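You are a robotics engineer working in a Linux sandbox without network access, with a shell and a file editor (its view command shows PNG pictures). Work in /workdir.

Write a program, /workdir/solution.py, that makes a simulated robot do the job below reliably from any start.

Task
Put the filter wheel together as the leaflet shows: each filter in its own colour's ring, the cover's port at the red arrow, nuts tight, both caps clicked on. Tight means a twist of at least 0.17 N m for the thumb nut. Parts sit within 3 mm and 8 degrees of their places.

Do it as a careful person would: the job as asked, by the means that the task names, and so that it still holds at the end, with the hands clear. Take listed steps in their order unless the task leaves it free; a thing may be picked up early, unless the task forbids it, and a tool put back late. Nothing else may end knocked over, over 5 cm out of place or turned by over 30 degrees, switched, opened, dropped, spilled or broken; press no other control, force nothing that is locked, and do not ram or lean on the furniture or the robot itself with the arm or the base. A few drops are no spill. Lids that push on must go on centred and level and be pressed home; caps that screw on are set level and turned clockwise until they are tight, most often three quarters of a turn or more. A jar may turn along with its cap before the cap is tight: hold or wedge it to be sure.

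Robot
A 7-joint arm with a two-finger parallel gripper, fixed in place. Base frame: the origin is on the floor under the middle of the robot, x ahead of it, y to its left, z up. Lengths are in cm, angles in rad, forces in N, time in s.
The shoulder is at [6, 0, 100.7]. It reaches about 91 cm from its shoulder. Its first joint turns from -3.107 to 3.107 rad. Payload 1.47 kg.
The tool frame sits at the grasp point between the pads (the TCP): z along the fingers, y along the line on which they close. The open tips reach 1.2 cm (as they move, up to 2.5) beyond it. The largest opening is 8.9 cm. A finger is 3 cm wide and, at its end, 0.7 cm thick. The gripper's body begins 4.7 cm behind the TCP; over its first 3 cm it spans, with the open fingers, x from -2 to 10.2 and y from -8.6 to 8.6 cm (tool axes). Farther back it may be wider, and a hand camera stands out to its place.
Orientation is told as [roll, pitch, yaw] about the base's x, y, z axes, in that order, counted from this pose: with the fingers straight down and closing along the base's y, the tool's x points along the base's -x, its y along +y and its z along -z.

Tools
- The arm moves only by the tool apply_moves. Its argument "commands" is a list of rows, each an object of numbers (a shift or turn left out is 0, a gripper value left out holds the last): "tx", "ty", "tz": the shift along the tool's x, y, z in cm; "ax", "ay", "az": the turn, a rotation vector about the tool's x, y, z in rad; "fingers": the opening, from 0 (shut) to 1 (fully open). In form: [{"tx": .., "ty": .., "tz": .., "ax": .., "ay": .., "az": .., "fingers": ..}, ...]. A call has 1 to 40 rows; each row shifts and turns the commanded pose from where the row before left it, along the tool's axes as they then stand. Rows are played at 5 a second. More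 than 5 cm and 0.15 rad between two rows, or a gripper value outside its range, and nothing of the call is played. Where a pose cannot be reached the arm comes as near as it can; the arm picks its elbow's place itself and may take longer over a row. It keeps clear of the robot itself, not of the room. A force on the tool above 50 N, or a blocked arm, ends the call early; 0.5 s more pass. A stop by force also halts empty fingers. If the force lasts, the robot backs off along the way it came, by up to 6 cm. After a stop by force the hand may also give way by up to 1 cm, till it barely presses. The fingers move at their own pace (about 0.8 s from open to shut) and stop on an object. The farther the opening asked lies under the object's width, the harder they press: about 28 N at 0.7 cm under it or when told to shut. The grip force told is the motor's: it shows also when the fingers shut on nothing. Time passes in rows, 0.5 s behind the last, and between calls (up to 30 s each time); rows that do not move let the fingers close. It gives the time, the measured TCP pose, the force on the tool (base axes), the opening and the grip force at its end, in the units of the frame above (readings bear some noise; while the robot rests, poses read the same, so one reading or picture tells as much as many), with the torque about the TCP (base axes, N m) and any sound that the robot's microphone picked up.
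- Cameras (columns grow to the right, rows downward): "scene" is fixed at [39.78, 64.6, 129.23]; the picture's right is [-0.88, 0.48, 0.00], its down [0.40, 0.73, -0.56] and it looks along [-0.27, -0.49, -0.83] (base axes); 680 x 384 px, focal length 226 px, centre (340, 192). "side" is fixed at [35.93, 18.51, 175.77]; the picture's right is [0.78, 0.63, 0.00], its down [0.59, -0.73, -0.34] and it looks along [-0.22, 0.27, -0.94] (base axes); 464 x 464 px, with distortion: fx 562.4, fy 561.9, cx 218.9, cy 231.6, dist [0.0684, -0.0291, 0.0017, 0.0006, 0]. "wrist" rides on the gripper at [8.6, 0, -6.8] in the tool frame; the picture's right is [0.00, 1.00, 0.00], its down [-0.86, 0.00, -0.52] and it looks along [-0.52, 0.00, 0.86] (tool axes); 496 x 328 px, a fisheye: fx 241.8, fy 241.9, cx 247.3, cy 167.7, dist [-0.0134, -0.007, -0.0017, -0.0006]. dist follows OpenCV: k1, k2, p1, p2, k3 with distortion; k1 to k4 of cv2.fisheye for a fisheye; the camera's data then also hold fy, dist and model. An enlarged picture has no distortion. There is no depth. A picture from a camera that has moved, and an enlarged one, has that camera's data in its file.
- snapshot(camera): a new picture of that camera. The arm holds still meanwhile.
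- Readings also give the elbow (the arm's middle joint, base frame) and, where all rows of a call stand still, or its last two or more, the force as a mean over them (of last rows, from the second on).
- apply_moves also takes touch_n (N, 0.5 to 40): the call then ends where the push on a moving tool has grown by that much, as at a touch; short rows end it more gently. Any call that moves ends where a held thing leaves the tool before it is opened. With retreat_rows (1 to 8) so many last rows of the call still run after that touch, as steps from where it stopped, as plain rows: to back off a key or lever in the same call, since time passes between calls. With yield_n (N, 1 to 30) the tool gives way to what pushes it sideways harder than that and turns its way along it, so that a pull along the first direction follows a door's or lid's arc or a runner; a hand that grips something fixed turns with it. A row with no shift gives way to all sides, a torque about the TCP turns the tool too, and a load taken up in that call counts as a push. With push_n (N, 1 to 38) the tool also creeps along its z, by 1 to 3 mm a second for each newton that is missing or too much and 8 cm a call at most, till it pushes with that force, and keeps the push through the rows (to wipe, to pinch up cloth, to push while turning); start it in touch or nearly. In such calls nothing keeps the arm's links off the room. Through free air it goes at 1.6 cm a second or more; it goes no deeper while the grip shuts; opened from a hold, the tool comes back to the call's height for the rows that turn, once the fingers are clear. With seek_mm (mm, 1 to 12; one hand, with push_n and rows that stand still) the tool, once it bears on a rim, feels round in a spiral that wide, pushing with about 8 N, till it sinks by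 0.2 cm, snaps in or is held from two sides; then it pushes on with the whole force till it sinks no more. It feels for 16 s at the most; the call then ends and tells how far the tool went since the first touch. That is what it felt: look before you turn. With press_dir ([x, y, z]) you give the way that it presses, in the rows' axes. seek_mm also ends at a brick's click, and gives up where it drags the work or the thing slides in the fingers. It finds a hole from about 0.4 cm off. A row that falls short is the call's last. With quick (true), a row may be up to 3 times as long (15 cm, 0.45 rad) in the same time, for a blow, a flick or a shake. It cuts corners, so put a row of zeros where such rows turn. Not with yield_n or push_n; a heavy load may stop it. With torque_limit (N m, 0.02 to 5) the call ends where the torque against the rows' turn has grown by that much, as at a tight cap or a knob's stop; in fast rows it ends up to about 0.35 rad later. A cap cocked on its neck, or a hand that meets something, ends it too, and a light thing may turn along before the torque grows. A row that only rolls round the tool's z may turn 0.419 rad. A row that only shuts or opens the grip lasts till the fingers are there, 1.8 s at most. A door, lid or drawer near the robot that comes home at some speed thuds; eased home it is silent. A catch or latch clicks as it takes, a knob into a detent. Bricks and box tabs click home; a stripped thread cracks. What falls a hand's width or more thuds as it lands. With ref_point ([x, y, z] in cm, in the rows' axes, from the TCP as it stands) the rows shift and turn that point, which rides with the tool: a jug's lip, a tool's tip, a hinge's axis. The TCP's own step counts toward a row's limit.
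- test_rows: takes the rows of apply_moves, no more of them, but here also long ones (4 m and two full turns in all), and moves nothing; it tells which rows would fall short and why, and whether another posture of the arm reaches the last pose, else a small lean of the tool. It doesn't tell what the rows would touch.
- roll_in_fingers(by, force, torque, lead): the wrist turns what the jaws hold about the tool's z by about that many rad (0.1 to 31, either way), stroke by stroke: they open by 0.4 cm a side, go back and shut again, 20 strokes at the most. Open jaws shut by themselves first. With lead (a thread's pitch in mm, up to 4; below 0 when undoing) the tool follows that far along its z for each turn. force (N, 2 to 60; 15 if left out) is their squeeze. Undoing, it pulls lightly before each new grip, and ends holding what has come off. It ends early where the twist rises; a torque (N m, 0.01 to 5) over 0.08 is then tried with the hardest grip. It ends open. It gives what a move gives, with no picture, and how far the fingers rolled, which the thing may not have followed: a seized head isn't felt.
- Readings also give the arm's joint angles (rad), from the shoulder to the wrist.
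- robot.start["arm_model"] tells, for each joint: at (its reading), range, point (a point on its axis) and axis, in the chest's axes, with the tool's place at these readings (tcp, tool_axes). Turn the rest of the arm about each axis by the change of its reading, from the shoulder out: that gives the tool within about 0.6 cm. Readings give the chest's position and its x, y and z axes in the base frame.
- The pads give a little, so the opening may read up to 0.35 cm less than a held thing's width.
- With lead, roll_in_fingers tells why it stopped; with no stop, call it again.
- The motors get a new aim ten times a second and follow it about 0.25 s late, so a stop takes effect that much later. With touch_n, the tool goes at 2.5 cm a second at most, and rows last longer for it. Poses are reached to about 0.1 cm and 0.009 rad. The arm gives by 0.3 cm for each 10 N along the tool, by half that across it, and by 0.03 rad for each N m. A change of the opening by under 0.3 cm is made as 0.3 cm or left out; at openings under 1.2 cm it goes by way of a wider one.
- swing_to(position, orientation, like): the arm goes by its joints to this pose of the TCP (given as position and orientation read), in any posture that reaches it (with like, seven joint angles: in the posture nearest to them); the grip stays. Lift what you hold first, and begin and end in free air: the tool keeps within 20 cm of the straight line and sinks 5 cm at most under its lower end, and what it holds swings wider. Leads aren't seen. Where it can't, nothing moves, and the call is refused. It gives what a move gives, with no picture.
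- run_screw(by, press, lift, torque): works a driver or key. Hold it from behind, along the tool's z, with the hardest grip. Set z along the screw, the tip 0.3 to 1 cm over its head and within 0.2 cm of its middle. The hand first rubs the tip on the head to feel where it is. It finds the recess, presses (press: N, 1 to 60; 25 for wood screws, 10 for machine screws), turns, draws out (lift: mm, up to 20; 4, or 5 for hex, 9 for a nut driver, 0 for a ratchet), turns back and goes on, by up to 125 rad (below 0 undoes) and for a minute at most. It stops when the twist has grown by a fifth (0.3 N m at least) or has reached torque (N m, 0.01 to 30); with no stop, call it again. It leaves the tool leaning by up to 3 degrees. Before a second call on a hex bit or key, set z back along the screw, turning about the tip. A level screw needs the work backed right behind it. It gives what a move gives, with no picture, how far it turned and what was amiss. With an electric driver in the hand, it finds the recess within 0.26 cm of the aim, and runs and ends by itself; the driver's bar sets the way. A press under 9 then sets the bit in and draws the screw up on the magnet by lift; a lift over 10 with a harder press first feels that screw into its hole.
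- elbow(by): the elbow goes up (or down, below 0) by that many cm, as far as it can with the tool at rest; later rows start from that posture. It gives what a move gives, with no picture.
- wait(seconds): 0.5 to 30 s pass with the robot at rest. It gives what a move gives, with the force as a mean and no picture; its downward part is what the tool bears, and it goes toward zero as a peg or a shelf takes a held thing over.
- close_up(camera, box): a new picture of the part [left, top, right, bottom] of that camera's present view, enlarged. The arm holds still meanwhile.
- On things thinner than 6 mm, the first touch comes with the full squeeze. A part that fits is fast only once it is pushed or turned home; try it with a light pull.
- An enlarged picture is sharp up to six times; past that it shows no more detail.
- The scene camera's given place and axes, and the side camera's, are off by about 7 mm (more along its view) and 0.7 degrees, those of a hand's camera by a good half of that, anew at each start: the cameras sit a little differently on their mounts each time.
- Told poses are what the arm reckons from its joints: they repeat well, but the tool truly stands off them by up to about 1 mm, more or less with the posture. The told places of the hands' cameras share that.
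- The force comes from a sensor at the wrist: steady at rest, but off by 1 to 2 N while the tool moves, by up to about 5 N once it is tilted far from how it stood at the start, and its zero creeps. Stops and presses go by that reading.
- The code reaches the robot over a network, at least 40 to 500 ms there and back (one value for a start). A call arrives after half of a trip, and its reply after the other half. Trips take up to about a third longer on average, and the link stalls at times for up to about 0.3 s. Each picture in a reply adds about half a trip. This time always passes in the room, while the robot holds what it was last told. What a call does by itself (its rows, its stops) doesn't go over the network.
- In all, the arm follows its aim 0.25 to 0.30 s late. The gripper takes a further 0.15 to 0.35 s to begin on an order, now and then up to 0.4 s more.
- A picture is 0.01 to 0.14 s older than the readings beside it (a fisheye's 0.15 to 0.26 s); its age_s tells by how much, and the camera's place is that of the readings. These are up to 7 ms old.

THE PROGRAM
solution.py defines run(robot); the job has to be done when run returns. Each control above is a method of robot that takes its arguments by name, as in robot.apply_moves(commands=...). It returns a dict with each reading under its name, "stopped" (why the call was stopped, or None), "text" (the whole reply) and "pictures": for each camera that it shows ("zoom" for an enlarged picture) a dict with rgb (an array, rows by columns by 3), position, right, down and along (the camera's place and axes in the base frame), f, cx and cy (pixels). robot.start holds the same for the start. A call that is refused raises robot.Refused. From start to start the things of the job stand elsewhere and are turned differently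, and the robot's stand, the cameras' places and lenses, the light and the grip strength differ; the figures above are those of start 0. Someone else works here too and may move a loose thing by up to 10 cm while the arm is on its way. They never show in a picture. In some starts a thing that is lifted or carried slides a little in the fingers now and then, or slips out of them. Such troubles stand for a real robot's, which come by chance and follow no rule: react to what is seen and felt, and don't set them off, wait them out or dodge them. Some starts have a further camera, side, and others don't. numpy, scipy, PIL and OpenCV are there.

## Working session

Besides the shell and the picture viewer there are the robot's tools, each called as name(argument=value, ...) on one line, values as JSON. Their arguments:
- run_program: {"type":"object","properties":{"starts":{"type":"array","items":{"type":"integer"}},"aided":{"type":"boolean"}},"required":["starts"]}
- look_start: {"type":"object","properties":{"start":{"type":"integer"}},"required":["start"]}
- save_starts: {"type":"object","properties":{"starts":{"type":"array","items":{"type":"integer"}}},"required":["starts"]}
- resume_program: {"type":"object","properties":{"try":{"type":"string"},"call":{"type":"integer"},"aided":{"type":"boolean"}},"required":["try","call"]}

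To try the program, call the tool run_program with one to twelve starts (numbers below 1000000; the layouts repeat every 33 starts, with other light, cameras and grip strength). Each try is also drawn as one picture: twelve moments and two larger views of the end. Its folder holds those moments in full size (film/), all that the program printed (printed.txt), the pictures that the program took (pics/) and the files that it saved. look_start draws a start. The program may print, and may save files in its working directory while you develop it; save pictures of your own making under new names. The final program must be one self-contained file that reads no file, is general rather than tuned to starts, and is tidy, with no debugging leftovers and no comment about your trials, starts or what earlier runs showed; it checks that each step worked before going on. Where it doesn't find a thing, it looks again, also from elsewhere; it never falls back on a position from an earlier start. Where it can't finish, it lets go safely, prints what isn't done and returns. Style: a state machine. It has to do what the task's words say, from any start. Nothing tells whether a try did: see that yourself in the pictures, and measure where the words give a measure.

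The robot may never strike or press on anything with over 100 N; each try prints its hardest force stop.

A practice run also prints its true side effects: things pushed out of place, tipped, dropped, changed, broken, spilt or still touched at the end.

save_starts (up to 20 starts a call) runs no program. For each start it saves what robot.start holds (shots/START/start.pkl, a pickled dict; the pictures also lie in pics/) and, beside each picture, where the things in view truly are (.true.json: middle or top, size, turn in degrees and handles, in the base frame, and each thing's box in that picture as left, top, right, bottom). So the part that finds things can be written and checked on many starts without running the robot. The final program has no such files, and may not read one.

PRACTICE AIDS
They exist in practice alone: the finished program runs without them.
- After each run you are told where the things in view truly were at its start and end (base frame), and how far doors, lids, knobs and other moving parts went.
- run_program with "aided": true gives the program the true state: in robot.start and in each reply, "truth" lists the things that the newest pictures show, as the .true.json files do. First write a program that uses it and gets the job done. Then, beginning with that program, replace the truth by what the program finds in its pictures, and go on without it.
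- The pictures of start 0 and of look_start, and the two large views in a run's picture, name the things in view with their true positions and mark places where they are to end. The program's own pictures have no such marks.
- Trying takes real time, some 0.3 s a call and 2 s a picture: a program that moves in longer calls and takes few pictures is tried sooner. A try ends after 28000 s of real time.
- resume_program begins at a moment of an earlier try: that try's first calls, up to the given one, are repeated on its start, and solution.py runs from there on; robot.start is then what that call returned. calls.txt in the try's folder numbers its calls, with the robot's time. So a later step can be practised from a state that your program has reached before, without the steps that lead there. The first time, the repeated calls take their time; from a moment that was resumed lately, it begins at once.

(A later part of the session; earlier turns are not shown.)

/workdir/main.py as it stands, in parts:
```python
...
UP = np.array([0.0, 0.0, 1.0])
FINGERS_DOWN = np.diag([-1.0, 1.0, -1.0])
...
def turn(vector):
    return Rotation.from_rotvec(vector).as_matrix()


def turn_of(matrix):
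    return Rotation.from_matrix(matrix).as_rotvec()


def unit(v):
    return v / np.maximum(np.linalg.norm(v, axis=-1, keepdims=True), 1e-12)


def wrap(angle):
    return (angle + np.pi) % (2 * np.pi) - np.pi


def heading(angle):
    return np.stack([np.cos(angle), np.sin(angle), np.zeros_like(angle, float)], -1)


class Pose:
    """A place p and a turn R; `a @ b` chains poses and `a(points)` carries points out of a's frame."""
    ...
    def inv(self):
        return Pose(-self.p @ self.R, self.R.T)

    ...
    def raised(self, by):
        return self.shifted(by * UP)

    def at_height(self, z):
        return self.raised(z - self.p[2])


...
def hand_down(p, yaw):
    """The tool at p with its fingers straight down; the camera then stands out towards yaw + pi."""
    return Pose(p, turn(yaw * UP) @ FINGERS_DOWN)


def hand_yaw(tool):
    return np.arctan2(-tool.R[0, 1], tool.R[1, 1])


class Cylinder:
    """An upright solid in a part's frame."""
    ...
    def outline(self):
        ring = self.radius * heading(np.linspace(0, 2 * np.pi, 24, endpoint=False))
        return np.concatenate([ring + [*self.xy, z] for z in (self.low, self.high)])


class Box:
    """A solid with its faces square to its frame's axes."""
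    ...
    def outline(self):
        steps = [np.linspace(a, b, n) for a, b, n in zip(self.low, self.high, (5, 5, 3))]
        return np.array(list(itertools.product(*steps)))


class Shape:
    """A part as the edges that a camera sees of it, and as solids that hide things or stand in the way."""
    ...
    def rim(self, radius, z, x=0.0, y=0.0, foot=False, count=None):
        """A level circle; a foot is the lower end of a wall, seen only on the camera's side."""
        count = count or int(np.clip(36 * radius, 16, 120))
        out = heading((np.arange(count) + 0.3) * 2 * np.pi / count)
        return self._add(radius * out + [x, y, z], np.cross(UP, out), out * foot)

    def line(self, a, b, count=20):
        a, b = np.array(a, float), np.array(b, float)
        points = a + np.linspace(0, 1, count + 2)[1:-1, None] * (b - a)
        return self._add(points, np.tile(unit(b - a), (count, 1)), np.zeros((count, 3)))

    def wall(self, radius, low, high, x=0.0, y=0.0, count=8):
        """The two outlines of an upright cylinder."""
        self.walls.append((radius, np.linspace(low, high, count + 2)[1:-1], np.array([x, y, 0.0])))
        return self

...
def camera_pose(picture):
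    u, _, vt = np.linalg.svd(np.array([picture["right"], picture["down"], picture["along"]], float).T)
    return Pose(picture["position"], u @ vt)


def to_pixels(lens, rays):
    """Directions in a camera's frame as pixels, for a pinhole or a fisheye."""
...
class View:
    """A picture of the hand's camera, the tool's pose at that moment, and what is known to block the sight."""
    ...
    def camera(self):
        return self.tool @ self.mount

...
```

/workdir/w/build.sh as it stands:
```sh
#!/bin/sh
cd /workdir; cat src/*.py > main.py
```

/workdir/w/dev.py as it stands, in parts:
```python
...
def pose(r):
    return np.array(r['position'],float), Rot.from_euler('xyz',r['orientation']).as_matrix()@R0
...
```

View /workdir/w/a.png

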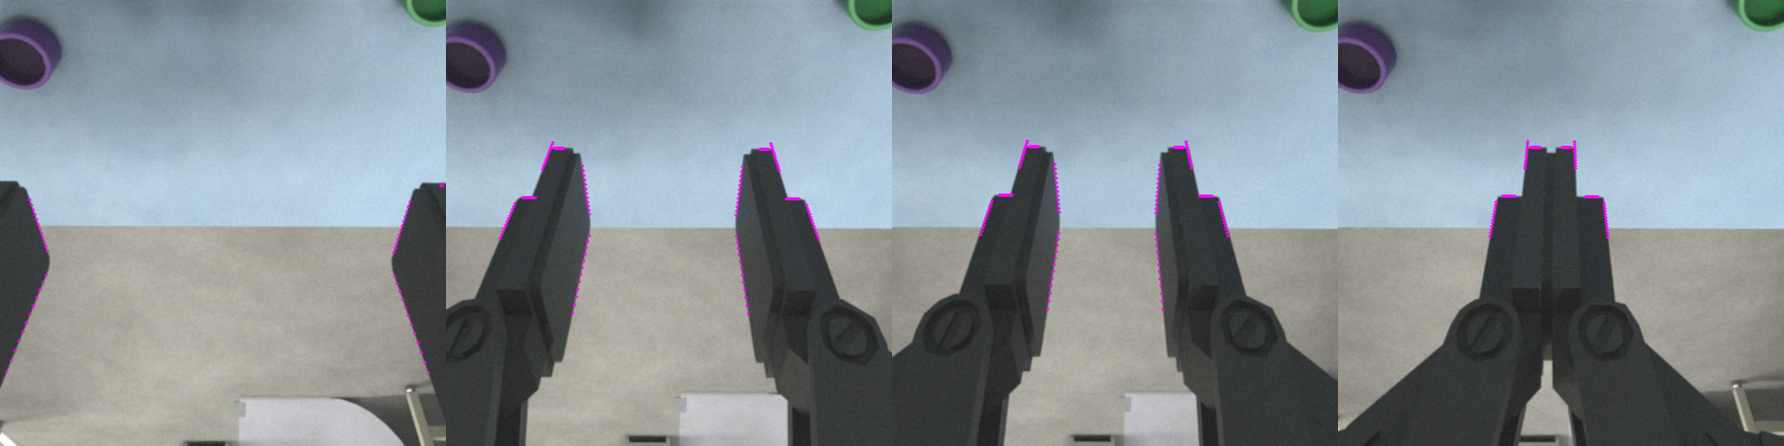

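```bash
cd /workdir
cat > src/20_parts.py <<'E'
class Tent:
    """The standing leaflet: two leaves that lean together over its x axis."""

    HALF_WIDTH, HALF_DEPTH, HEIGHT = 21.0, 9.65, 26.5

    def distance(self, points):
        slope = unit(np.array([self.HEIGHT, self.HALF_DEPTH]))
        leaf = (np.abs(points[..., 1]) - self.HALF_DEPTH) * slope[0] + points[..., 2] * slope[1]
        leaf, end = np.maximum(leaf, points[..., 2] - self.HEIGHT), np.abs(points[..., 0]) - self.HALF_WIDTH
        return np.where(np.minimum(leaf, end) > 0, np.hypot(leaf, end), np.maximum(leaf, end))

    def hides(self, points, eye, margin):
        return (self.distance(points + np.linspace(0, 1, 12)[:, None, None] * (eye - points)) < margin).any(0)


# --------------------------------------------------------------------- parts
# Every part's frame has its origin in the middle of the face that it rests on.

BASE_TOP, PLATE_TOP, SHAFT_TOP, POST_TOP, STUD_TOP = 4.0, 4.4, 7.3, 7.9, 9.3
POST_X, PIN_RADIUS, RING_RADIUS = 8.5, 2.1, 4.5
DISC_TOP, HUB_TOP, POCKET_FLOOR = 0.8, 2.0, 0.2
COVER_TOP, PORT_TOP = 4.4, 6.2
PORT = np.array([0.0, -RING_RADIUS, 0.0])
RING_ANGLES = (np.arange(6) + 0.5) * np.pi / 3  # counted from the disc's pin hole


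def stud_shape(x):
    return (Shape(Cylinder(0.3, POST_TOP, STUD_TOP - 0.1, x)).rim(0.2, STUD_TOP, x)
            .wall(0.3, STUD_TOP - 0.85, STUD_TOP - 0.1, x))


def shaft_shape():
    return (Shape(Cylinder(0.5, PLATE_TOP, SHAFT_TOP - 0.15)).rim(0.36, SHAFT_TOP, count=24)
            .rim(0.5, SHAFT_TOP - 0.14, count=24).wall(0.5, SHAFT_TOP - 0.85, SHAFT_TOP - 0.15))


def pin_shape():
    return (Shape(Cylinder(0.2, PLATE_TOP, PLATE_TOP + 0.7, PIN_RADIUS)).rim(0.11, PLATE_TOP + 0.8, PIN_RADIUS)
            .rim(0.2, PLATE_TOP, PIN_RADIUS, foot=True).wall(0.2, PLATE_TOP, PLATE_TOP + 0.7, PIN_RADIUS))


def base_shape():
    shape = Shape(Box((-10, -8, 0), (10, 8, BASE_TOP - 0.25)))
    corners = [(10, 8), (-10, 8), (-10, -8), (10, -8)]
    for a, b in zip(corners, corners[1:] + corners[:1]):
        shape.line((*a, BASE_TOP - 0.2), (*b, BASE_TOP - 0.2), 30)
    shape.rim(2.48, PLATE_TOP, count=60).rim(1.5, BASE_TOP, *PORT[:2])
    for x in (-POST_X, POST_X):
        post = Shape(Cylinder(0.7, BASE_TOP, POST_TOP, x)).rim(0.7, POST_TOP, x).wall(0.7, BASE_TOP, POST_TOP, x)
        shape = shape + post + stud_shape(x)
    return shape + shaft_shape().wall(0.5, PLATE_TOP, SHAFT_TOP - 0.9)


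def disc_shape():
    shape = Shape(Cylinder(6.6, 0, DISC_TOP), Cylinder(1.2, DISC_TOP, HUB_TOP))
    for x, y, _ in RING_RADIUS * heading(RING_ANGLES):
        shape.rim(1.96, DISC_TOP, x, y, count=40).rim(1.495, DISC_TOP, x, y, count=32)
    shape.rim(0.487, DISC_TOP, PIN_RADIUS).rim(0.28, DISC_TOP, PIN_RADIUS)
    return shape.rim(1.2, HUB_TOP + 0.02).rim(0.535, HUB_TOP + 0.02).rim(6.6, DISC_TOP, count=60)


def cover_shape():
    shape = Shape(Cylinder(7.25, 0, COVER_TOP), Cylinder(1.8, COVER_TOP, PORT_TOP, *PORT[:2]),
                  Box((-9.7, -1.2, COVER_TOP - 0.4), (9.7, 1.2, COVER_TOP)))
    shape.rim(7.25, COVER_TOP).rim(1.8, PORT_TOP - 0.02, *PORT[:2]).rim(1.25, PORT_TOP - 0.02, *PORT[:2], count=24)
    for side in (-1, 1):
        shape.rim(0.385, COVER_TOP, side * POST_X, count=24)
        ear = [(side * x, y, COVER_TOP) for x, y in ((7.3, -1.2), (9.7, -1.2), (9.7, 1.2), (7.3, 1.2))]
        for a, b in zip(ear, ear[1:]):
            shape.line(a, b, 8)
    return shape


def round_shape(radius, height, top, foot, bore=None):
    shape = Shape(Cylinder(radius, 0, top)).rim(radius, top, count=48).rim(radius, foot, foot=True, count=48)
    return (shape.rim(bore, height, count=32) if bore else shape).wall(radius, foot, top)


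def leaflet_shape():
    shape, (x, y, z) = Shape(Tent()), (Tent.HALF_WIDTH, Tent.HALF_DEPTH, Tent.HEIGHT)
    return shape.line((-x, -y, 0), (x, -y, 0), 40).line((-x, -y, 0), (-x, 0, z)).line((x, -y, 0), (x, 0, z))


def tip_depth(opening):
    """How far the fingertips reach beyond the TCP; the fingers ride on a 5.5 cm parallelogram."""
    return np.sqrt(5.5 ** 2 - (opening / 2 - 0.894) ** 2) - 3.004


def hand_shape(opening):
    """The fingers, the gripper's body and the camera, in the tool's frame."""
    half, tip = opening / 2, tip_depth(opening)
    shape = Shape()
    for side in (-1, 1):
        shape.solids += [Box((-1.5, side * half, tip - 1.7), (1.5, side * (half + 0.7), tip)),
                         Box((-1.5, side * half, tip - 3.8), (1.5, side * (half + 1.3), tip - 1.6)),
                         Box((-1.9, side * half, -8), (1.9, side * (half + 3.2), tip - 3.7))]
        pad = [(x, side * half, tip - z) for x, z in ((1.1, 0.244), (-1.1, 0.244), (-1.4, 0.5), (-1.4, 3.0))]
        shape.line(pad[0], pad[1], 16).line(pad[2], pad[3], 16)
        shape.line((1.405, side * (half + 0.25), tip - 0.1), (1.405, side * (half + 0.6), tip - 0.1), 8)
        shoulder = [(1.156, side * (half + y), tip - z) for y, z in ((0.85, 1.544), (1.15, 1.544), (1.244, 1.7), (1.244, 2.7))]
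        shape.line(shoulder[0], shoulder[1], 8).line(shoulder[2], shoulder[3], 10)
    return shape


def hand_outline(opening):
    reach = max(6.0, opening / 2 + 4.2)
    body = [Box((-2, -reach, -10), (2, reach, -4.7)), Box((-4, -6, -19), (4, 6, -7.7)),
            Box((4, -2.5, -11), (11, 2.5, -4.7)), Cylinder(5.0, -30, -19)]
    return Shape(*hand_shape(opening).solids, *body).outline()


class Kind:
    """A sort of part: its shape, and the upright cylinder (middle, width) that the fingers take, down to `tips`."""

    def __init__(self, name, shape, width, tips, grip=(0, 0, 0), round_=True):
        self.name, self.shape, self.width, self.round = name, shape, width, round_
        self.grip = np.array(grip) + tips * UP
        self.radius = np.linalg.norm(shape.outline()[:, :2], axis=1).max()
        self.middle = shape.outline()[:, 2].max() / 2 * UP


BASE = Kind("base", base_shape(), 0, 0, round_=False)
DISC = Kind("filter disc", disc_shape(), 2.4, DISC_TOP + 0.15, round_=False)
COVER = Kind("cover", cover_shape(), 3.6, COVER_TOP + 0.2, PORT, round_=False)
FILTER = Kind("filter", round_shape(1.4, 1.4, 1.4, 0.06, 1.15), 2.8, 0.7)
SHAFT_CAP = Kind("shaft cap", round_shape(1.0, 1.2, 1.15, 0.06), 2.0, 0.2)
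NUT = Kind("thumb nut", round_shape(1.175, 1.4, 1.4, 0.4, 0.33), 2.4, 0.3)
DUST_CAP = Kind("dust cap", round_shape(2.11, 1.2, 1.16, 0.07), 4.2, 0.2)
LEAFLET = leaflet_shape()
KIT = {BASE: 1, DISC: 1, COVER: 1, FILTER: 6, SHAFT_CAP: 1, NUT: 2, DUST_CAP: 1}
SMALL = [kind for kind in KIT if kind.round]
SHARED_ERROR = 0.25


E
cat > src/40_arm.py <<'E'
# ----------------------------------------------------------------------- arm

class Trouble(Exception):
    """A step did not work out."""


class Arm:
    """Moves the tool between poses in the base frame, and keeps the arm's last reading."""

    FULL_OPENING = 8.9
    ROLL_LIMIT = 2.75  # of the last joint, with room to spare

    def __init__(self, robot):
        self.robot, self.reading, self.model = robot, robot.start, robot.start["arm_model"]
        self.chest = Pose(robot.start["chest position"], np.array(robot.start["chest axes"]).T)
        self.shoulder = self.chest(self.model["point"][1])
        self.aim = self.tool
        self.asked_opening = self.opening

    @property
    def tool(self):
        return Pose(self.reading["position"],
                    Rotation.from_euler("xyz", self.reading["orientation"]).as_matrix() @ FINGERS_DOWN)

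    @property
    def opening(self):
        return self.reading["grip_width"]

    @property
    def joints(self):
        return np.array(self.reading["joint angles"])

    @property
    def force(self):
        return np.array(self.reading.get("mean force", self.reading["wrist_force"]))

    def bearing(self, point):
        return np.arctan2(point[1] - self.shoulder[1], point[0] - self.shoulder[0])

    def forward(self, joints):
        """The tool's pose, and the elbow's swivel: how far it hangs to the right of the line to the wrist."""
        link, points = self.chest, []
        for point, axis, angle in zip(self.model["point"], self.model["axis"], joints - self.model["at"]):
            points.append(link(point))
            spin = turn(angle * unit(np.array(axis)))
            link = link @ Pose(point - spin @ point, spin)
        right = unit(np.cross(points[5] - points[1], UP))
        above = np.cross(right, unit(points[5] - points[1]))
        elbow = points[3] - points[1]
        return link @ Pose(self.model["tcp"], np.array(self.model["tool_axes"]).T), np.arctan2(elbow @ right, elbow @ above)

    @property
    def swivel(self):
        return self.forward(self.joints)[1]

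    def posture(self, pose, swivel):
        """Joint angles for a pose with the elbow at that swivel; the last one may lie beyond its range."""
        def error(joints):
            tool, now = self.forward(joints)
            return np.r_[(pose.p - tool.p) / 30, turn_of(pose.R @ tool.R.T), swivel - now]

        bearing = self.bearing(pose.p)
        joints = np.array([bearing - 0.5, 0.3, 0.6, 2.0, -0.2, 1.1, wrap(bearing - hand_yaw(pose) - np.pi)])
        for _ in range(25):
            miss = error(joints)
            if np.abs(miss).max() < 2e-3:
                break
            slopes = np.array([(miss - error(joints + 1e-4 * axis)) / 1e-4 for axis in np.eye(7)]).T
            joints = joints + np.clip(np.linalg.solve(slopes.T @ slopes + 1e-3 * np.eye(7), slopes.T @ miss), -0.3, 0.3)
        return joints

    def roll_free_yaw(self, point, swivel):
        """The hand's yaw at which the last joint stands in the middle of its range, with the tool at `point`."""
        yaw = self.bearing(point) - np.pi
        return yaw + self.posture(hand_down(point, yaw), swivel)[6]

    def between(self, start, end, step, spin):
        """Poses from start to end; the hand turns about the upright the way that its last joint allows."""
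        a, b = hand_yaw(start), hand_yaw(end)
        twist = wrap(b - a)
        if abs(twist) > 0.1:
            middles = [self.roll_free_yaw(pose.p, self.swivel) for pose in (start, end)]
            twist = wrap(middles[1] - middles[0]) + wrap(b - middles[1]) - wrap(a - middles[0])
        lean = turn_of(turn(-twist * UP) @ end.R @ start.R.T)
        count = int(max(1, np.ceil(np.linalg.norm(end.p - start.p) / step), np.ceil((abs(twist) + np.linalg.norm(lean)) / spin)))
        return [Pose(start.p + t * (end.p - start.p), turn(t * twist * UP) @ turn(t * lean) @ start.R)
                for t in np.arange(1, count + 1) / count]

    def path(self, targets, step=4.0, spin=0.14):
        poses = [self.aim]
        for target in targets:
            poses += self.between(poses[-1], target, step, spin)
        return poses

    @staticmethod
    def rows(poses):
        steps = [a.inv @ b for a, b in zip(poses, poses[1:])]
        return [dict(zip(("tx", "ty", "tz", "ax", "ay", "az"), map(float, [*s.p, *turn_of(s.R)]))) for s in steps]

    def can_reach(self, *targets):
        poses = self.path(targets, step=15.0, spin=0.8)
        return "would fall short" not in self.robot.test_rows(commands=self.rows(poses[:41]))

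    def note(self, reading, aim=None):
        """Keeps a reading; tells whether the call ran to its end at `aim`."""
        self.reading = reading
        complete = aim is not None and not reading["stopped"] and "out of reach" not in reading["text"]
        self.aim = aim if complete else self.tool
        return complete

    def move(self, *targets, opening=None, step=4.0, still=0, **options):
        """Goes through the targets; False if a touch, a force or the arm's reach ended that early."""
        poses = self.path(targets, step)
        poses += [poses[-1]] * still
        for first in range(0, len(poses) - 1, 40):
            rows = self.rows(poses[first:first + 41])
            if opening is not None:
                self.asked_opening = opening
                rows[0]["fingers"] = float(opening / self.FULL_OPENING)
            if not self.note(self.robot.apply_moves(commands=rows, **options), poses[first + len(rows)]):
                return False
        return True

    def go(self, *targets, **options):
        """A move through free air that ends at rest."""
        for _ in range(3):
            if not self.move(*targets, still=3, **options):
                raise Trouble("the arm did not get there: " + str(self.reading["stopped"] or "out of reach"))
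            off = self.aim.inv @ self.tool
            lost = np.linalg.norm(off.p) > 0.16 or np.linalg.norm(turn_of(off.R)) > 0.012
            share = 1.0 if lost else 0.25
            self.aim = self.aim @ Pose(share * off.p, turn(share * turn_of(off.R)))
            if not lost:
                break
            targets = targets[-1:]

    def set_fingers(self, opening):
        self.asked_opening = opening
        self.note(self.robot.apply_moves(commands=[{"fingers": float(opening / self.FULL_OPENING)}, {"tz": 0.0}]), self.aim)

    def swing(self, pose, swivel):
        """Goes by the joints into the posture with that swivel; False if there is no way."""
        orientation = Rotation.from_matrix(pose.R @ FINGERS_DOWN).as_euler("xyz")
        like = np.clip(self.posture(pose, swivel), *np.array(self.model["range"]).T)
        try:
            return self.note(self.robot.swing_to(position=pose.p.tolist(), orientation=orientation.tolist(), like=like.tolist()), pose)
        except self.robot.Refused:
            return False


class Camera:
    """Takes views with the hand's camera."""

    def __init__(self, arm):
        self.arm, self.lens = arm, arm.robot.start["pictures"]["wrist"]
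        self.told = arm.tool.inv @ camera_pose(self.lens)
        self.mount = Pose(self.told.p, self.told.R)

    def _view(self, picture, blockers):
        tool = Pose(self.arm.tool.p, camera_pose(picture).R @ self.told.R.T)
        return View(picture, tool, self.mount, [(hand_shape(self.arm.opening), tool), *blockers])

    def wide(self, blockers=()):
        return self._view(self.arm.robot.snapshot(camera="wrist")["pictures"]["wrist"], blockers)

    def close(self, points, blockers=()):
        """An enlarged view that holds those points, as far as they lie in the camera's sight."""
        size = np.array(self.lens["rgb"].shape[1::-1])
        rays = (self.arm.tool @ self.mount).inv(points)
        pixels = np.clip(to_pixels(self.lens, rays), size / 2 - [190, size[1] / 2], size / 2 + [190, size[1] / 2])
        middle, half = (pixels.max(0) + pixels.min(0)) / 2, np.maximum(np.ptp(pixels, axis=0) / 2 + 4, 35)
        box = np.r_[np.maximum(middle - half, 0), np.minimum(middle + half, size)]
        return self._view(self.arm.robot.close_up(camera="wrist", box=[int(v) for v in box])["pictures"]["zoom"], blockers)

    def over(self, point, height, yaw):
        """The tool's pose at which the camera looks straight down on `point`."""
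        axes = turn(yaw * UP) @ np.array([[0.0, 1, 0], [1, 0, 0], [0, 0, -1]])
        return Pose(point + height * UP, axes) @ self.mount.inv


E
w/build.sh
cat > w/harness.py <<'E'
"""dev wrapper: logs every call and picture"""
import pickle,time,numpy as np
np.set_printoptions(precision=3,suppress=True,linewidth=170)
STD=('time_s','position','orientation','wrist_force','torque','grip_width','grasp_force','joint angles','elbow','chest position','chest axes','mean force','stops so far')
class Logged:
    def __init__(s,robot,verbose=True):
        s._r=robot; s.start=robot.start; s.Refused=robot.Refused; s.log=[('start',{},robot.start)]; s.n=0; s.verbose=verbose; s.f=open('trace.txt','w')
    def __getattr__(s,name):
        def call(**kw):
            t=time.time()
            try: r=getattr(s._r,name)(**kw)
            except s.Refused as e:
                s.say(f'  #{s.n} {name} REFUSED {e}'); s.log.append((name,kw,str(e))); raise
            s.n+=1; s.log.append((name,kw,r))
            o={k:v for k,v in kw.items() if k not in('commands','like')}
            if 'position' in r:
                ex=[l for l in r['text'].split('\n') if l.split(':')[0] not in STD and not l.startswith('joints allow')]
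                s.say(f"  #{s.n} {name}[{len(kw.get('commands',[]))}] {o if name!='swing_to' else ''} t={r['time_s']} p={r['position']} o={r['orientation']} F={r.get('mean force',r['wrist_force'])} T={r['torque']} w={r['grip_width']}/{r['grasp_force']} j={r['joint angles']} {ex or ''} ({time.time()-t:.1f}s)")
            else: s.say(f"  #{s.n} {name} {o} {r['text'][:140] if name=='test_rows' else ''} ({time.time()-t:.1f}s)")
            return r
        return call
    def say(s,*a): print(*a,file=s.f,flush=True)
    def save(s): pickle.dump(s.log,open('log.pkl','wb'))
E
cat > solution.py <<'E'
import sys; sys.path[:0]=['/workdir','/workdir/w']
from main import *
from harness import *
def run(robot):
    R=Logged(robot); arm=Arm(R); cam=Camera(arm)
    truth={t['name']:t for t in robot.start['truth']}
    b0=arm.bearing(arm.tool.p); print('swivel',arm.swivel,b0,arm.forward(arm.joints)[0].p,arm.tool.p)
    arm.go(arm.tool.at_height(108),opening=4.4)
    for b in (100,70,40,10):
        b=np.radians(b); pose=cam.over(np.r_[arm.shoulder[:2],74]+52*heading(b),44,b-np.pi/2)
        try: arm.go(pose)
        except Trouble as e: print(e)
        print('survey',b,arm.swivel,arm.joints); cam.wide()
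        if b>1.5: cam.close(arm.tool([[1.5,4,2.5],[1.5,-4,2.5],[-1.5,0,-1]]))
    d=np.array(truth['filter disc']['centre'])
    for sw in (0.3,0.6,0.9,1.2):
        stage=hand_down(np.r_[arm.shoulder[:2],106]+46*heading(1.3),1.3-np.pi)
        arm.go(stage); ok=arm.swing(stage,sw); print('swing',sw,ok,arm.swivel,arm.joints)
        y0=arm.roll_free_yaw(d,sw)
        try: arm.go(hand_down(d+[0,0,12],y0))
        except Trouble as e: print(e)
        print(' at disc',arm.swivel,arm.joints,[int(arm.can_reach(hand_down(d+[0,0,12],y0+a),hand_down(d+[0,0,2.4],y0+a))) for a in (-2.6,-2,-1.4,-.7,0,.7,1.4,2,2.6)],[int(arm.can_reach(hand_down(d+[-k,0,12],y0),hand_down(d+[-k,0,2.4],y0))) for k in (3,6,9)])
        arm.move(arm.tool.raised(8))
    R.save()
E
```

```text
(no output)
```

run_program(starts=[28,21,26,22,9,24], aided=true)

```text
start 28: the program ran to its end; ended at 83 s after 74 calls; force stops 0; side effects: none; picture: runs/009_start28/film.png
truly, at the start (base frame, cm): filter wheel base middle [13.3, 46.7, 78.6], turned 3.0 degrees; filter disc middle [-14.4, 33.4, 75.0], turned 156.0 degrees; camera filter middle [36.6, 31.9, 74.7], turned 31.0 degrees; camera filter middle [17.7, 34.4, 74.7], turned 88.0 degrees; camera filter middle [34.5, 48.4, 74.7], turned 11.0 degrees; camera filter middle [44.1, 54.4, 74.7], turned -156.0 degrees; camera filter middle [28.1, 32.9, 74.7], turned -2.0 degrees; camera filter middle [18.4, 28.1, 74.7], turned 80.0 degrees; wheel cover middle [-13.6, 55.2, 77.1], turned 13.0 degrees; shaft cap middle [29.6, 41.6, 74.6], turned -9.0 degrees; thumb nut middle [32.5, 54.2, 74.7], turned -79.0 degrees; thumb nut middle [28.2, 45.5, 74.7], turned 1.0 degrees; dust cap middle [24.8, 61.2, 74.6], turned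 -159.0 degrees
truly, at the end (base frame, cm): filter wheel base middle [13.3, 46.7, 78.6], turned 3.0 degrees; filter disc middle [-14.4, 33.4, 75.0], turned 156.0 degrees; camera filter middle [36.6, 31.9, 74.7], turned 31.0 degrees; camera filter middle [17.7, 34.4, 74.7], turned 88.0 degrees; camera filter middle [34.5, 48.4, 74.7], turned 11.0 degrees; camera filter middle [44.1, 54.4, 74.7], turned -156.0 degrees; camera filter middle [28.1, 32.9, 74.7], turned -2.0 degrees; camera filter middle [18.4, 28.1, 74.7], turned 80.0 degrees; wheel cover middle [-13.6, 55.2, 77.1], turned 13.0 degrees; shaft cap middle [29.6, 41.6, 74.6], turned -9.0 degrees; thumb nut middle [32.5, 54.2, 74.7], turned -79.0 degrees; thumb nut middle [28.2, 45.5, 74.7], turned 1.0 degrees; dust cap middle [24.8, 61.2, 74.6], turned -159.0 degrees
swivel -0.00011236097111468436 1.7373813931648372 [ -0.233  37.145 100.152] [ -0.21  37.12 100.13]
survey 1.7453292519943295 -0.047134241341726765 [ 1.578  0.239 -0.169  1.494  0.553  1.604 -1.943]
survey 1.2217304763960306 -0.12891666654226266 [ 1.269  0.262 -0.433  1.478  0.611  1.642 -1.977]
survey 0.6981317007977318 -0.21935777044039373 [ 0.939  0.297 -0.679  1.47   0.677  1.681 -2.018]
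survey 0.17453292519943295 -0.33519681627787834 [ 0.595  0.354 -0.927  1.464  0.759  1.726 -2.068]
swing 0.3 True 0.3172879462261246 [-0.433  0.262  1.88   1.838 -0.253  1.393  0.204]
 at disc 0.2288772095379473 [ 0.061  0.246  2.065  2.466 -0.297  0.813 -0.258] [1, 1, 1, 1, 1, 1, 1, 1, 1] [1, 1, 1]
swing 0.6 True 0.5775335657588941 [-0.265  0.466  1.841  1.827 -0.45   1.459  0.356]
 at disc 0.5296809189581634 [ 0.354  0.515  1.81   2.438 -0.637  0.939 -0.244] [1, 1, 1, 1, 1, 1, 1, 1, 1] [1, 1, 1]
swing 0.9 True 0.8468449470639268 [-0.143  0.675  1.871  1.806 -0.641  1.569  0.508]
 at disc 0.8795247861204014 [ 0.485  0.841  1.761  2.396 -0.922  1.168 -0.154] [1, 1, 1, 1, 1, 1, 1, 1, 1] [1, 1, 1]
swing 1.2 True 1.121147749801763 [-0.035  0.883  1.937  1.784 -0.815  1.707  0.634]
 at disc 1.1739461344346223 [ 0.559  1.117  1.784  2.374 -1.108  1.386 -0.093] [1, 1, 1, 1, 1, 1, 1, 1, 1] [1, 1, 1]

start 21: the program ran to its end; ended at 67 s after 74 calls; force stops 0; side effects: none; picture: runs/009_start21/film.png
truly, at the start (base frame, cm): filter wheel base middle [14.6, 48.8, 78.6], turned -126.0 degrees; filter disc middle [-13.1, 32.3, 75.0], turned -141.0 degrees; camera filter middle [37.7, 46.8, 74.7], turned -21.0 degrees; camera filter middle [21.3, 29.8, 74.7], turned 72.0 degrees; camera filter middle [46.6, 33.7, 74.7], turned 27.0 degrees; camera filter middle [53.8, 49.2, 74.7], turned -57.0 degrees; camera filter middle [41.6, 28.4, 74.7], turned 116.0 degrees; camera filter middle [32.7, 44.4, 74.7], turned 3.0 degrees; wheel cover middle [-11.4, 50.7, 77.1], turned -1.0 degrees; shaft cap middle [32.0, 50.0, 74.6], turned 2.0 degrees; thumb nut middle [31.7, 55.3, 74.7], turned -18.0 degrees; thumb nut middle [47.3, 51.7, 74.7],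 turned -47.0 degrees; dust cap middle [31.5, 67.4, 74.6], turned -175.0 degrees
truly, at the end (base frame, cm): filter wheel base middle [14.6, 48.8, 78.6], turned -126.0 degrees; filter disc middle [-13.1, 32.3, 75.0], turned -141.0 degrees; camera filter middle [37.7, 46.8, 74.7], turned -21.0 degrees; camera filter middle [21.3, 29.8, 74.7], turned 72.0 degrees; camera filter middle [46.6, 33.7, 74.7], turned 27.0 degrees; camera filter middle [53.8, 49.2, 74.7], turned -57.0 degrees; camera filter middle [41.6, 28.4, 74.7], turned 116.0 degrees; camera filter middle [32.7, 44.4, 74.7], turned 3.0 degrees; wheel cover middle [-11.4, 50.7, 77.1], turned -1.0 degrees; shaft cap middle [32.0, 50.0, 74.6], turned 2.0 degrees; thumb nut middle [31.7, 55.3, 74.7], turned -18.0 degrees; thumb nut middle [47.3, 51.7, 74.7], turned -47.0 degrees; dust cap middle [31.5, 67.4, 74.6], turned -175.0 degrees
swivel -0.008412912670258715 0.74165914775992 [ 36.686  28.234 109.36 ] [ 36.74  28.19 109.37]
survey 1.7453292519943295 0.13074118034533797 [ 1.068  0.262  0.442  1.496  0.417  1.553 -1.85 ]
survey 1.2217304763960306 0.06453484262223724 [ 0.719  0.243  0.229  1.497  0.469  1.567 -1.885]
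survey 0.6981317007977318 -0.023048269209685678 [ 0.456  0.243 -0.082  1.487  0.538  1.6   -1.93 ]
survey 0.17453292519943295 -0.0866518061150037 [ 0.115  0.253 -0.298  1.48   0.579  1.623 -1.96 ]
swing 0.3 True 0.33839120302233405 [-0.424  0.279  1.881  1.84  -0.269  1.396  0.22 ]
 at disc 0.2975720348401641 [ 0.01   0.326  2.105  2.513 -0.384  0.838 -0.201] [1, 1, 1, 1, 1, 1, 1, 1, 1] [1, 1, 1]
swing 0.6 True 0.5751884969475897 [-0.265  0.464  1.843  1.827 -0.452  1.461  0.363]
 at disc 0.5695293241527957 [ 0.269  0.562  1.874  2.485 -0.668  0.96  -0.232] [1, 1, 1, 1, 1, 1, 1, 1, 1] [1, 1, 1]
swing 0.9 True 0.8433735135083442 [-0.141  0.672  1.866  1.803 -0.635  1.569  0.504]
 at disc 0.8925327693685823 [ 0.408  0.86   1.808  2.45  -0.927  1.173 -0.157] [1, 1, 1, 1, 1, 1, 1, 1, 1] [1, 1, 1]
swing 1.2 True 1.1251257649310749 [-0.033  0.885  1.937  1.78  -0.813  1.709  0.637]
 at disc 1.1766807172658995 [ 0.485  1.126  1.815  2.431 -1.096  1.384 -0.098] [1, 1, 1, 1, 1, 1, 1, 1, 1] [1, 1, 1]

start 26: the program ran to its end; ended at 69 s after 74 calls; force stops 0; side effects: none; picture: runs/009_start26/film.png
truly, at the start (base frame, cm): filter wheel base middle [49.1, 22.3, 78.6], turned -45.0 degrees; filter disc middle [26.1, 29.1, 75.0], turned -20.0 degrees; camera filter middle [72.1, 6.1, 74.7], turned -175.0 degrees; camera filter middle [39.0, 10.4, 74.7], turned -99.0 degrees; camera filter middle [49.6, -2.4, 74.7], turned -54.0 degrees; camera filter middle [66.8, -5.1, 74.7], turned -73.0 degrees; camera filter middle [65.3, 10.6, 74.7], turned -28.0 degrees; camera filter middle [62.4, 4.6, 74.7], turned -110.0 degrees; wheel cover middle [37.3, 48.3, 77.1], turned -30.0 degrees; shaft cap middle [60.8, 12.5, 74.6], turned -45.0 degrees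; thumb nut middle [68.9, 19.5, 74.7], turned -55.0 degrees; thumb nut middle [79.4, 12.7, 74.7], turned -8.0 degrees; dust cap middle [65.9, 28.9, 74.6], turned 111.0 degrees
truly, at the end (base frame, cm): filter wheel base middle [49.1, 22.3, 78.6], turned -45.0 degrees; filter disc middle [26.1, 29.1, 75.0], turned -20.0 degrees; camera filter middle [72.1, 6.1, 74.7], turned -175.0 degrees; camera filter middle [39.0, 10.4, 74.7], turned -99.0 degrees; camera filter middle [49.6, -2.4, 74.7], turned -54.0 degrees; camera filter middle [66.8, -5.1, 74.7], turned -73.0 degrees; camera filter middle [65.3, 10.6, 74.7], turned -28.0 degrees; camera filter middle [62.4, 4.6, 74.7], turned -110.0 degrees; wheel cover middle [37.3, 48.3, 77.1], turned -30.0 degrees; shaft cap middle [60.8, 12.5, 74.6], turned -45.0 degrees; thumb nut middle [68.9, 19.5, 74.7], turned -55.0 degrees; thumb nut middle [79.4, 12.7, 74.7], turned -8.0 degrees; dust cap middle [65.9, 28.9, 74.6], turned 111.0 degrees
swivel 0.0018402740180833948 0.9724021506511606 [ 24.845  27.633 101.68 ] [ 24.83  27.63 101.63]
survey 1.7453292519943295 0.0775181104725625 [ 1.211  0.251  0.269  1.489  0.45   1.567 -1.874]
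survey 1.2217304763960306 0.018792901153192598 [ 0.853  0.248  0.066  1.482  0.501  1.59  -1.915]
survey 0.6981317007977318 -0.07277507430645068 [ 0.59   0.255 -0.246  1.475  0.571  1.623 -1.958]
survey 0.17453292519943295 -0.13674738172646525 [ 0.23   0.269 -0.449  1.477  0.621  1.644 -1.986]
swing 0.3 True 0.33540906028313694 [-0.442  0.278  1.897  1.845 -0.267  1.391  0.216]
 at disc 0.6874544030519062 [-0.922  0.688  1.93   2.546 -0.766  1.03   0.077] [1, 1, 1, 1, 1, 1, 1, 1, 1] [1, 1, 1]
swing 0.6 True 0.5800380028824589 [-0.26   0.468  1.84   1.826 -0.452  1.463  0.365]
 at disc 0.9229095720852393 [-0.815  0.902  1.874  2.524 -0.937  1.189 -0.047] [1, 1, 1, 1, 1, 1, 1, 1, 1] [1, 1, 1]
swing 0.9 True 0.8460240605012854 [-0.145  0.675  1.871  1.808 -0.637  1.566  0.506]
 at disc 1.1828899282284269 [-0.716  1.141  1.859  2.496 -1.086  1.395 -0.045] [1, 1, 1, 1, 1, 1, 1, 1, 1] [1, 1, 1]
swing 1.2 True 1.1256765238226836 [-0.033  0.887  1.937  1.784 -0.817  1.707  0.635]
 at disc 1.4404187273960338 [-0.632  1.379  1.88   2.478 -1.21   1.606 -0.016] [1, 1, 1, 1, 1, 1, 1, 1, 1] [1, 1, 1]

start 22: the program ran to its end; ended at 68 s after 74 calls; force stops 0; side effects: none; picture: runs/009_start22/film.png
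truly, at the start (base frame, cm): filter wheel base middle [26.5, 45.5, 78.6], turned -84.0 degrees; filter disc middle [2.2, 41.4, 75.0], turned 70.0 degrees; camera filter middle [45.1, 54.7, 74.7], turned 141.0 degrees; camera filter middle [45.6, 45.6, 74.7], turned -13.0 degrees; camera filter middle [62.8, 35.9, 74.7], turned -85.0 degrees; camera filter middle [52.9, 57.3, 74.7], turned -45.0 degrees; camera filter middle [42.7, 40.1, 74.7], turned 111.0 degrees; camera filter middle [38.9, 54.0, 74.7], turned -11.0 degrees; wheel cover middle [1.6, 61.4, 77.1], turned -176.0 degrees; shaft cap middle [43.6, 60.2, 74.6], turned 133.0 degrees; thumb nut middle [32.5, 61.3, 74.7], turned 21.0 degrees; thumb nut middle [51.3, 50.2, 74.7], turned -130.0 degrees; dust cap middle [40.0, 66.8, 74.6], turned 107.0 degrees
truly, at the end (base frame, cm): filter wheel base middle [26.5, 45.5, 78.6], turned -84.0 degrees; filter disc middle [2.2, 41.4, 75.0], turned 70.0 degrees; camera filter middle [45.1, 54.7, 74.7], turned 141.0 degrees; camera filter middle [45.6, 45.6, 74.7], turned -13.0 degrees; camera filter middle [62.8, 35.9, 74.7], turned -85.0 degrees; camera filter middle [52.9, 57.3, 74.7], turned -45.0 degrees; camera filter middle [42.7, 40.1, 74.7], turned 111.0 degrees; camera filter middle [38.9, 54.0, 74.7], turned -11.0 degrees; wheel cover middle [1.6, 61.4, 77.1], turned -176.0 degrees; shaft cap middle [43.6, 60.2, 74.6], turned 133.0 degrees; thumb nut middle [32.5, 61.3, 74.7], turned 21.0 degrees; thumb nut middle [51.3, 50.2, 74.7], turned -130.0 degrees; dust cap middle [40.0, 66.8, 74.6], turned 107.0 degrees
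swivel -0.0015007533048750992 1.7393832548419936 [ -0.848  40.504 100.048] [-0.88 40.49 99.99]
survey 1.7453292519943295 -0.03797724963653089 [ 1.545  0.244 -0.133  1.484  0.541  1.604 -1.934]
survey 1.2217304763960306 -0.11904845218073193 [ 1.237  0.265 -0.394  1.473  0.606  1.639 -1.977]
survey 0.6981317007977318 -0.2110323787820346 [ 0.916  0.297 -0.651  1.471  0.674  1.672 -2.014]
survey 0.17453292519943295 -0.3059028839885337 [ 0.536  0.346 -0.85   1.457  0.742  1.716 -2.056]
swing 0.3 True 0.3249734844557033 [-0.442  0.269  1.894  1.841 -0.26   1.393  0.208]
 at disc 0.25746607506157854 [-0.044  0.248  1.726  2.374 -0.332  0.836 -0.202] [1, 1, 1, 1, 1, 1, 1, 1, 1] [1, 1, 1]
swing 0.6 True 0.5791945146646142 [-0.267  0.468  1.845  1.831 -0.452  1.459  0.363]
 at disc 0.6682942876558594 [ 0.093  0.637  1.66   2.334 -0.764  1.03  -0.131] [1, 1, 1, 1, 1, 1, 1, 1, 1] [1, 1, 1]
swing 0.9 True 0.8471579092311323 [-0.145  0.675  1.873  1.806 -0.639  1.566  0.506]
 at disc 0.9793978549262085 [ 0.147  0.929  1.7    2.3   -0.993  1.244 -0.096] [1, 1, 1, 1, 1, 1, 1, 1, 1] [1, 1, 1]
swing 1.2 True 1.1234876187333387 [-0.031  0.885  1.937  1.784 -0.82   1.709  0.635]
 at disc 1.2514679241357562 [ 0.197  1.182  1.754  2.279 -1.157  1.452 -0.063] [1, 1, 1, 1, 1, 1, 1, 1, 1] [1, 1, 1]

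start 9: the program ran to its end; ended at 59 s after 74 calls; force stops 0; side effects: none; picture: runs/009_start9/film.png
truly, at the start (base frame, cm): filter wheel base middle [8.1, 58.1, 78.6], turned -84.0 degrees; filter disc middle [-15.2, 38.6, 75.0], turned -58.0 degrees; camera filter middle [19.7, 35.5, 74.7], turned -4.0 degrees; camera filter middle [21.8, 40.8, 74.7], turned 46.0 degrees; camera filter middle [42.9, 34.5, 74.7], turned 97.0 degrees; camera filter middle [38.1, 39.2, 74.7], turned 6.0 degrees; camera filter middle [30.2, 38.8, 74.7], turned 72.0 degrees; camera filter middle [21.1, 46.3, 74.7], turned 171.0 degrees; wheel cover middle [-17.9, 57.6, 77.1], turned 2.0 degrees; shaft cap middle [28.7, 52.2, 74.6], turned 4.0 degrees; thumb nut middle [15.6, 41.3, 74.7], turned 56.0 degrees; thumb nut middle [31.0, 57.4, 74.7], turned 120.0 degrees; dust cap middle [22.4, 61.4, 74.6], turned 74.0 degrees; leaflet middle [6.5, 84.6, 87.3], turned 3.0 degrees
truly, at the end (base frame, cm): filter wheel base middle [8.1, 58.1, 78.6], turned -84.0 degrees; filter disc middle [-15.2, 38.6, 75.0], turned -58.0 degrees; camera filter middle [19.7, 35.5, 74.7], turned -4.0 degrees; camera filter middle [21.8, 40.8, 74.7], turned 46.0 degrees; camera filter middle [42.9, 34.5, 74.7], turned 97.0 degrees; camera filter middle [38.1, 39.2, 74.7], turned 6.0 degrees; camera filter middle [30.2, 38.8, 74.7], turned 72.0 degrees; camera filter middle [21.1, 46.3, 74.7], turned 171.0 degrees; wheel cover middle [-17.9, 57.6, 77.1], turned 2.0 degrees; shaft cap middle [28.7, 52.2, 74.6], turned 4.0 degrees; thumb nut middle [15.6, 41.3, 74.7], turned 56.0 degrees; thumb nut middle [31.0, 57.4, 74.7], turned 120.0 degrees; dust cap middle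 [22.4, 61.4, 74.6], turned 74.0 degrees
swivel 0.004919696427779822 1.6313209566493798 [  3.041  50.643 109.097] [  2.95  50.65 109.15]
survey 1.7453292519943295 0.008631091089586703 [ 1.41   0.243  0.031  1.487  0.506  1.585 -1.911]
survey 1.2217304763960306 -0.07008816557044575 [ 1.112  0.253 -0.239  1.478  0.571  1.616 -1.951]
survey 0.6981317007977318 -0.13178133114238266 [ 0.745  0.267 -0.435  1.475  0.616  1.639 -1.981]
survey 0.17453292519943295 -0.2278029584221235 [ 0.417  0.307 -0.684  1.461  0.682  1.682 -2.019]
swing 0.3 True 0.32259575529218776 [-0.442  0.267  1.892  1.843 -0.257  1.389  0.208]
 at disc 0.20742760217202894 [ 0.707  0.202  1.386  2.29  -0.267  0.831 -0.23 ] [1, 1, 1, 1, 1, 1, 1, 1, 1] [1, 1, 1]
swing 0.6 True 0.5775539661608287 [-0.271  0.466  1.847  1.829 -0.447  1.457  0.358]
 at disc 0.5235717193204308 [ 0.627  0.501  1.525  2.264 -0.63   0.956 -0.206] [1, 1, 1, 1, 1, 1, 1, 1, 1] [1, 1, 1]
swing 0.9 True 0.8447784135549794 [-0.148  0.674  1.876  1.812 -0.641  1.564  0.51 ]
 at disc 0.873045657050457 [ 0.635  0.829  1.613  2.227 -0.929  1.173 -0.129] [1, 1, 1, 1, 1, 1, 1, 1, 1] [1, 1, 1]
swing 1.2 True 1.1237404674256442 [-0.037  0.885  1.937  1.784 -0.815  1.705  0.63 ]
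 at disc 1.167042617895498 [ 0.667  1.101  1.691  2.201 -1.115  1.388 -0.084] [1, 1, 1, 1, 1, 1, 1, 1, 1] [1, 1, 1]

start 24: the program ran to its end; ended at 76 s after 74 calls; force stops 0; side effects: none; picture: runs/009_start24/film.png
truly, at the start (base frame, cm): filter wheel base middle [28.4, 35.2, 78.6], turned 88.0 degrees; filter disc middle [5.9, 35.5, 75.0], turned 178.0 degrees; camera filter middle [48.0, 45.0, 74.7], turned -97.0 degrees; camera filter middle [43.1, 31.6, 74.7], turned 70.0 degrees; camera filter middle [55.3, 30.2, 74.7], turned 71.0 degrees; camera filter middle [55.7, 41.0, 74.7], turned 50.0 degrees; camera filter middle [47.5, 50.5, 74.7], turned -20.0 degrees; camera filter middle [41.6, 46.7, 74.7], turned 69.0 degrees; wheel cover middle [5.4, 59.3, 77.1], turned 177.0 degrees; shaft cap middle [21.8, 60.7, 74.6], turned -55.0 degrees; thumb nut middle [35.0, 54.9, 74.7], turned 125.0 degrees; thumb nut middle [55.1, 59.4, 74.7], turned 180.0 degrees; dust cap middle [33.0, 61.1, 74.6], turned -144.0 degrees
truly, at the end (base frame, cm): filter wheel base middle [28.4, 35.2, 78.6], turned 88.0 degrees; filter disc middle [5.9, 35.5, 75.0], turned 178.0 degrees; camera filter middle [48.0, 45.0, 74.7], turned -97.0 degrees; camera filter middle [43.1, 31.6, 74.7], turned 70.0 degrees; camera filter middle [55.3, 30.2, 74.7], turned 71.0 degrees; camera filter middle [55.7, 41.0, 74.7], turned 50.0 degrees; camera filter middle [47.5, 50.5, 74.7], turned -20.0 degrees; camera filter middle [41.6, 46.7, 74.7], turned 69.0 degrees; wheel cover middle [5.4, 59.3, 77.1], turned 177.0 degrees; shaft cap middle [21.8, 60.7, 74.6], turned -55.0 degrees; thumb nut middle [35.0, 54.9, 74.7], turned 125.0 degrees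; thumb nut middle [55.1, 59.4, 74.7], turned 180.0 degrees; dust cap middle [33.0, 61.1, 74.6], turned -144.0 degrees
swivel -0.0049877046225795495 1.8400420368011896 [ -5.392  41.125 108.001] [ -5.35  41.13 108.02]
survey 1.7453292519943295 -0.051382409377721566 [ 1.583  0.248 -0.178  1.482  0.552  1.611 -1.941]
survey 1.2217304763960306 -0.13161782154312746 [ 1.272  0.265 -0.438  1.477  0.613  1.639 -1.983]
survey 0.6981317007977318 -0.22499365944711502 [ 0.946  0.302 -0.688  1.471  0.679  1.676 -2.021]
survey 0.17453292519943295 -0.3167706019283276 [ 0.559  0.349 -0.88   1.463  0.745  1.717 -2.063]
swing 0.3 True 0.32102580345778164 [-0.429  0.265  1.881  1.838 -0.258  1.395  0.208]
 at disc 0.5060891071188015 [-0.44   0.529  2.028  2.562 -0.602  0.927 -0.049] [1, 1, 1, 1, 1, 1, 1, 1, 1] [1, 1, 1]
swing 0.6 True 0.5796436579658957 [-0.267  0.468  1.843  1.829 -0.45   1.457  0.363]
 at disc 0.7605665618360211 [-0.269  0.752  1.897  2.534 -0.826  1.077 -0.126] [1, 1, 1, 1, 1, 1, 1, 1, 1] [1, 1, 1]
swing 0.9 True 0.8463590260430425 [-0.147  0.675  1.876  1.81  -0.641  1.564  0.508]
 at disc 1.0519064736831987 [-0.15   1.019  1.855  2.503 -1.014  1.288 -0.101] [1, 1, 1, 1, 1, 1, 1, 1, 1] [1, 1, 1]
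swing 1.2 True 1.121065686131276 [-0.037  0.883  1.937  1.784 -0.812  1.705  0.632]
 at disc 1.3114652019312223 [-0.065  1.26   1.866  2.487 -1.157  1.497 -0.051] [1, 1, 1, 1, 1, 1, 1, 1, 1] [1, 1, 1]
```

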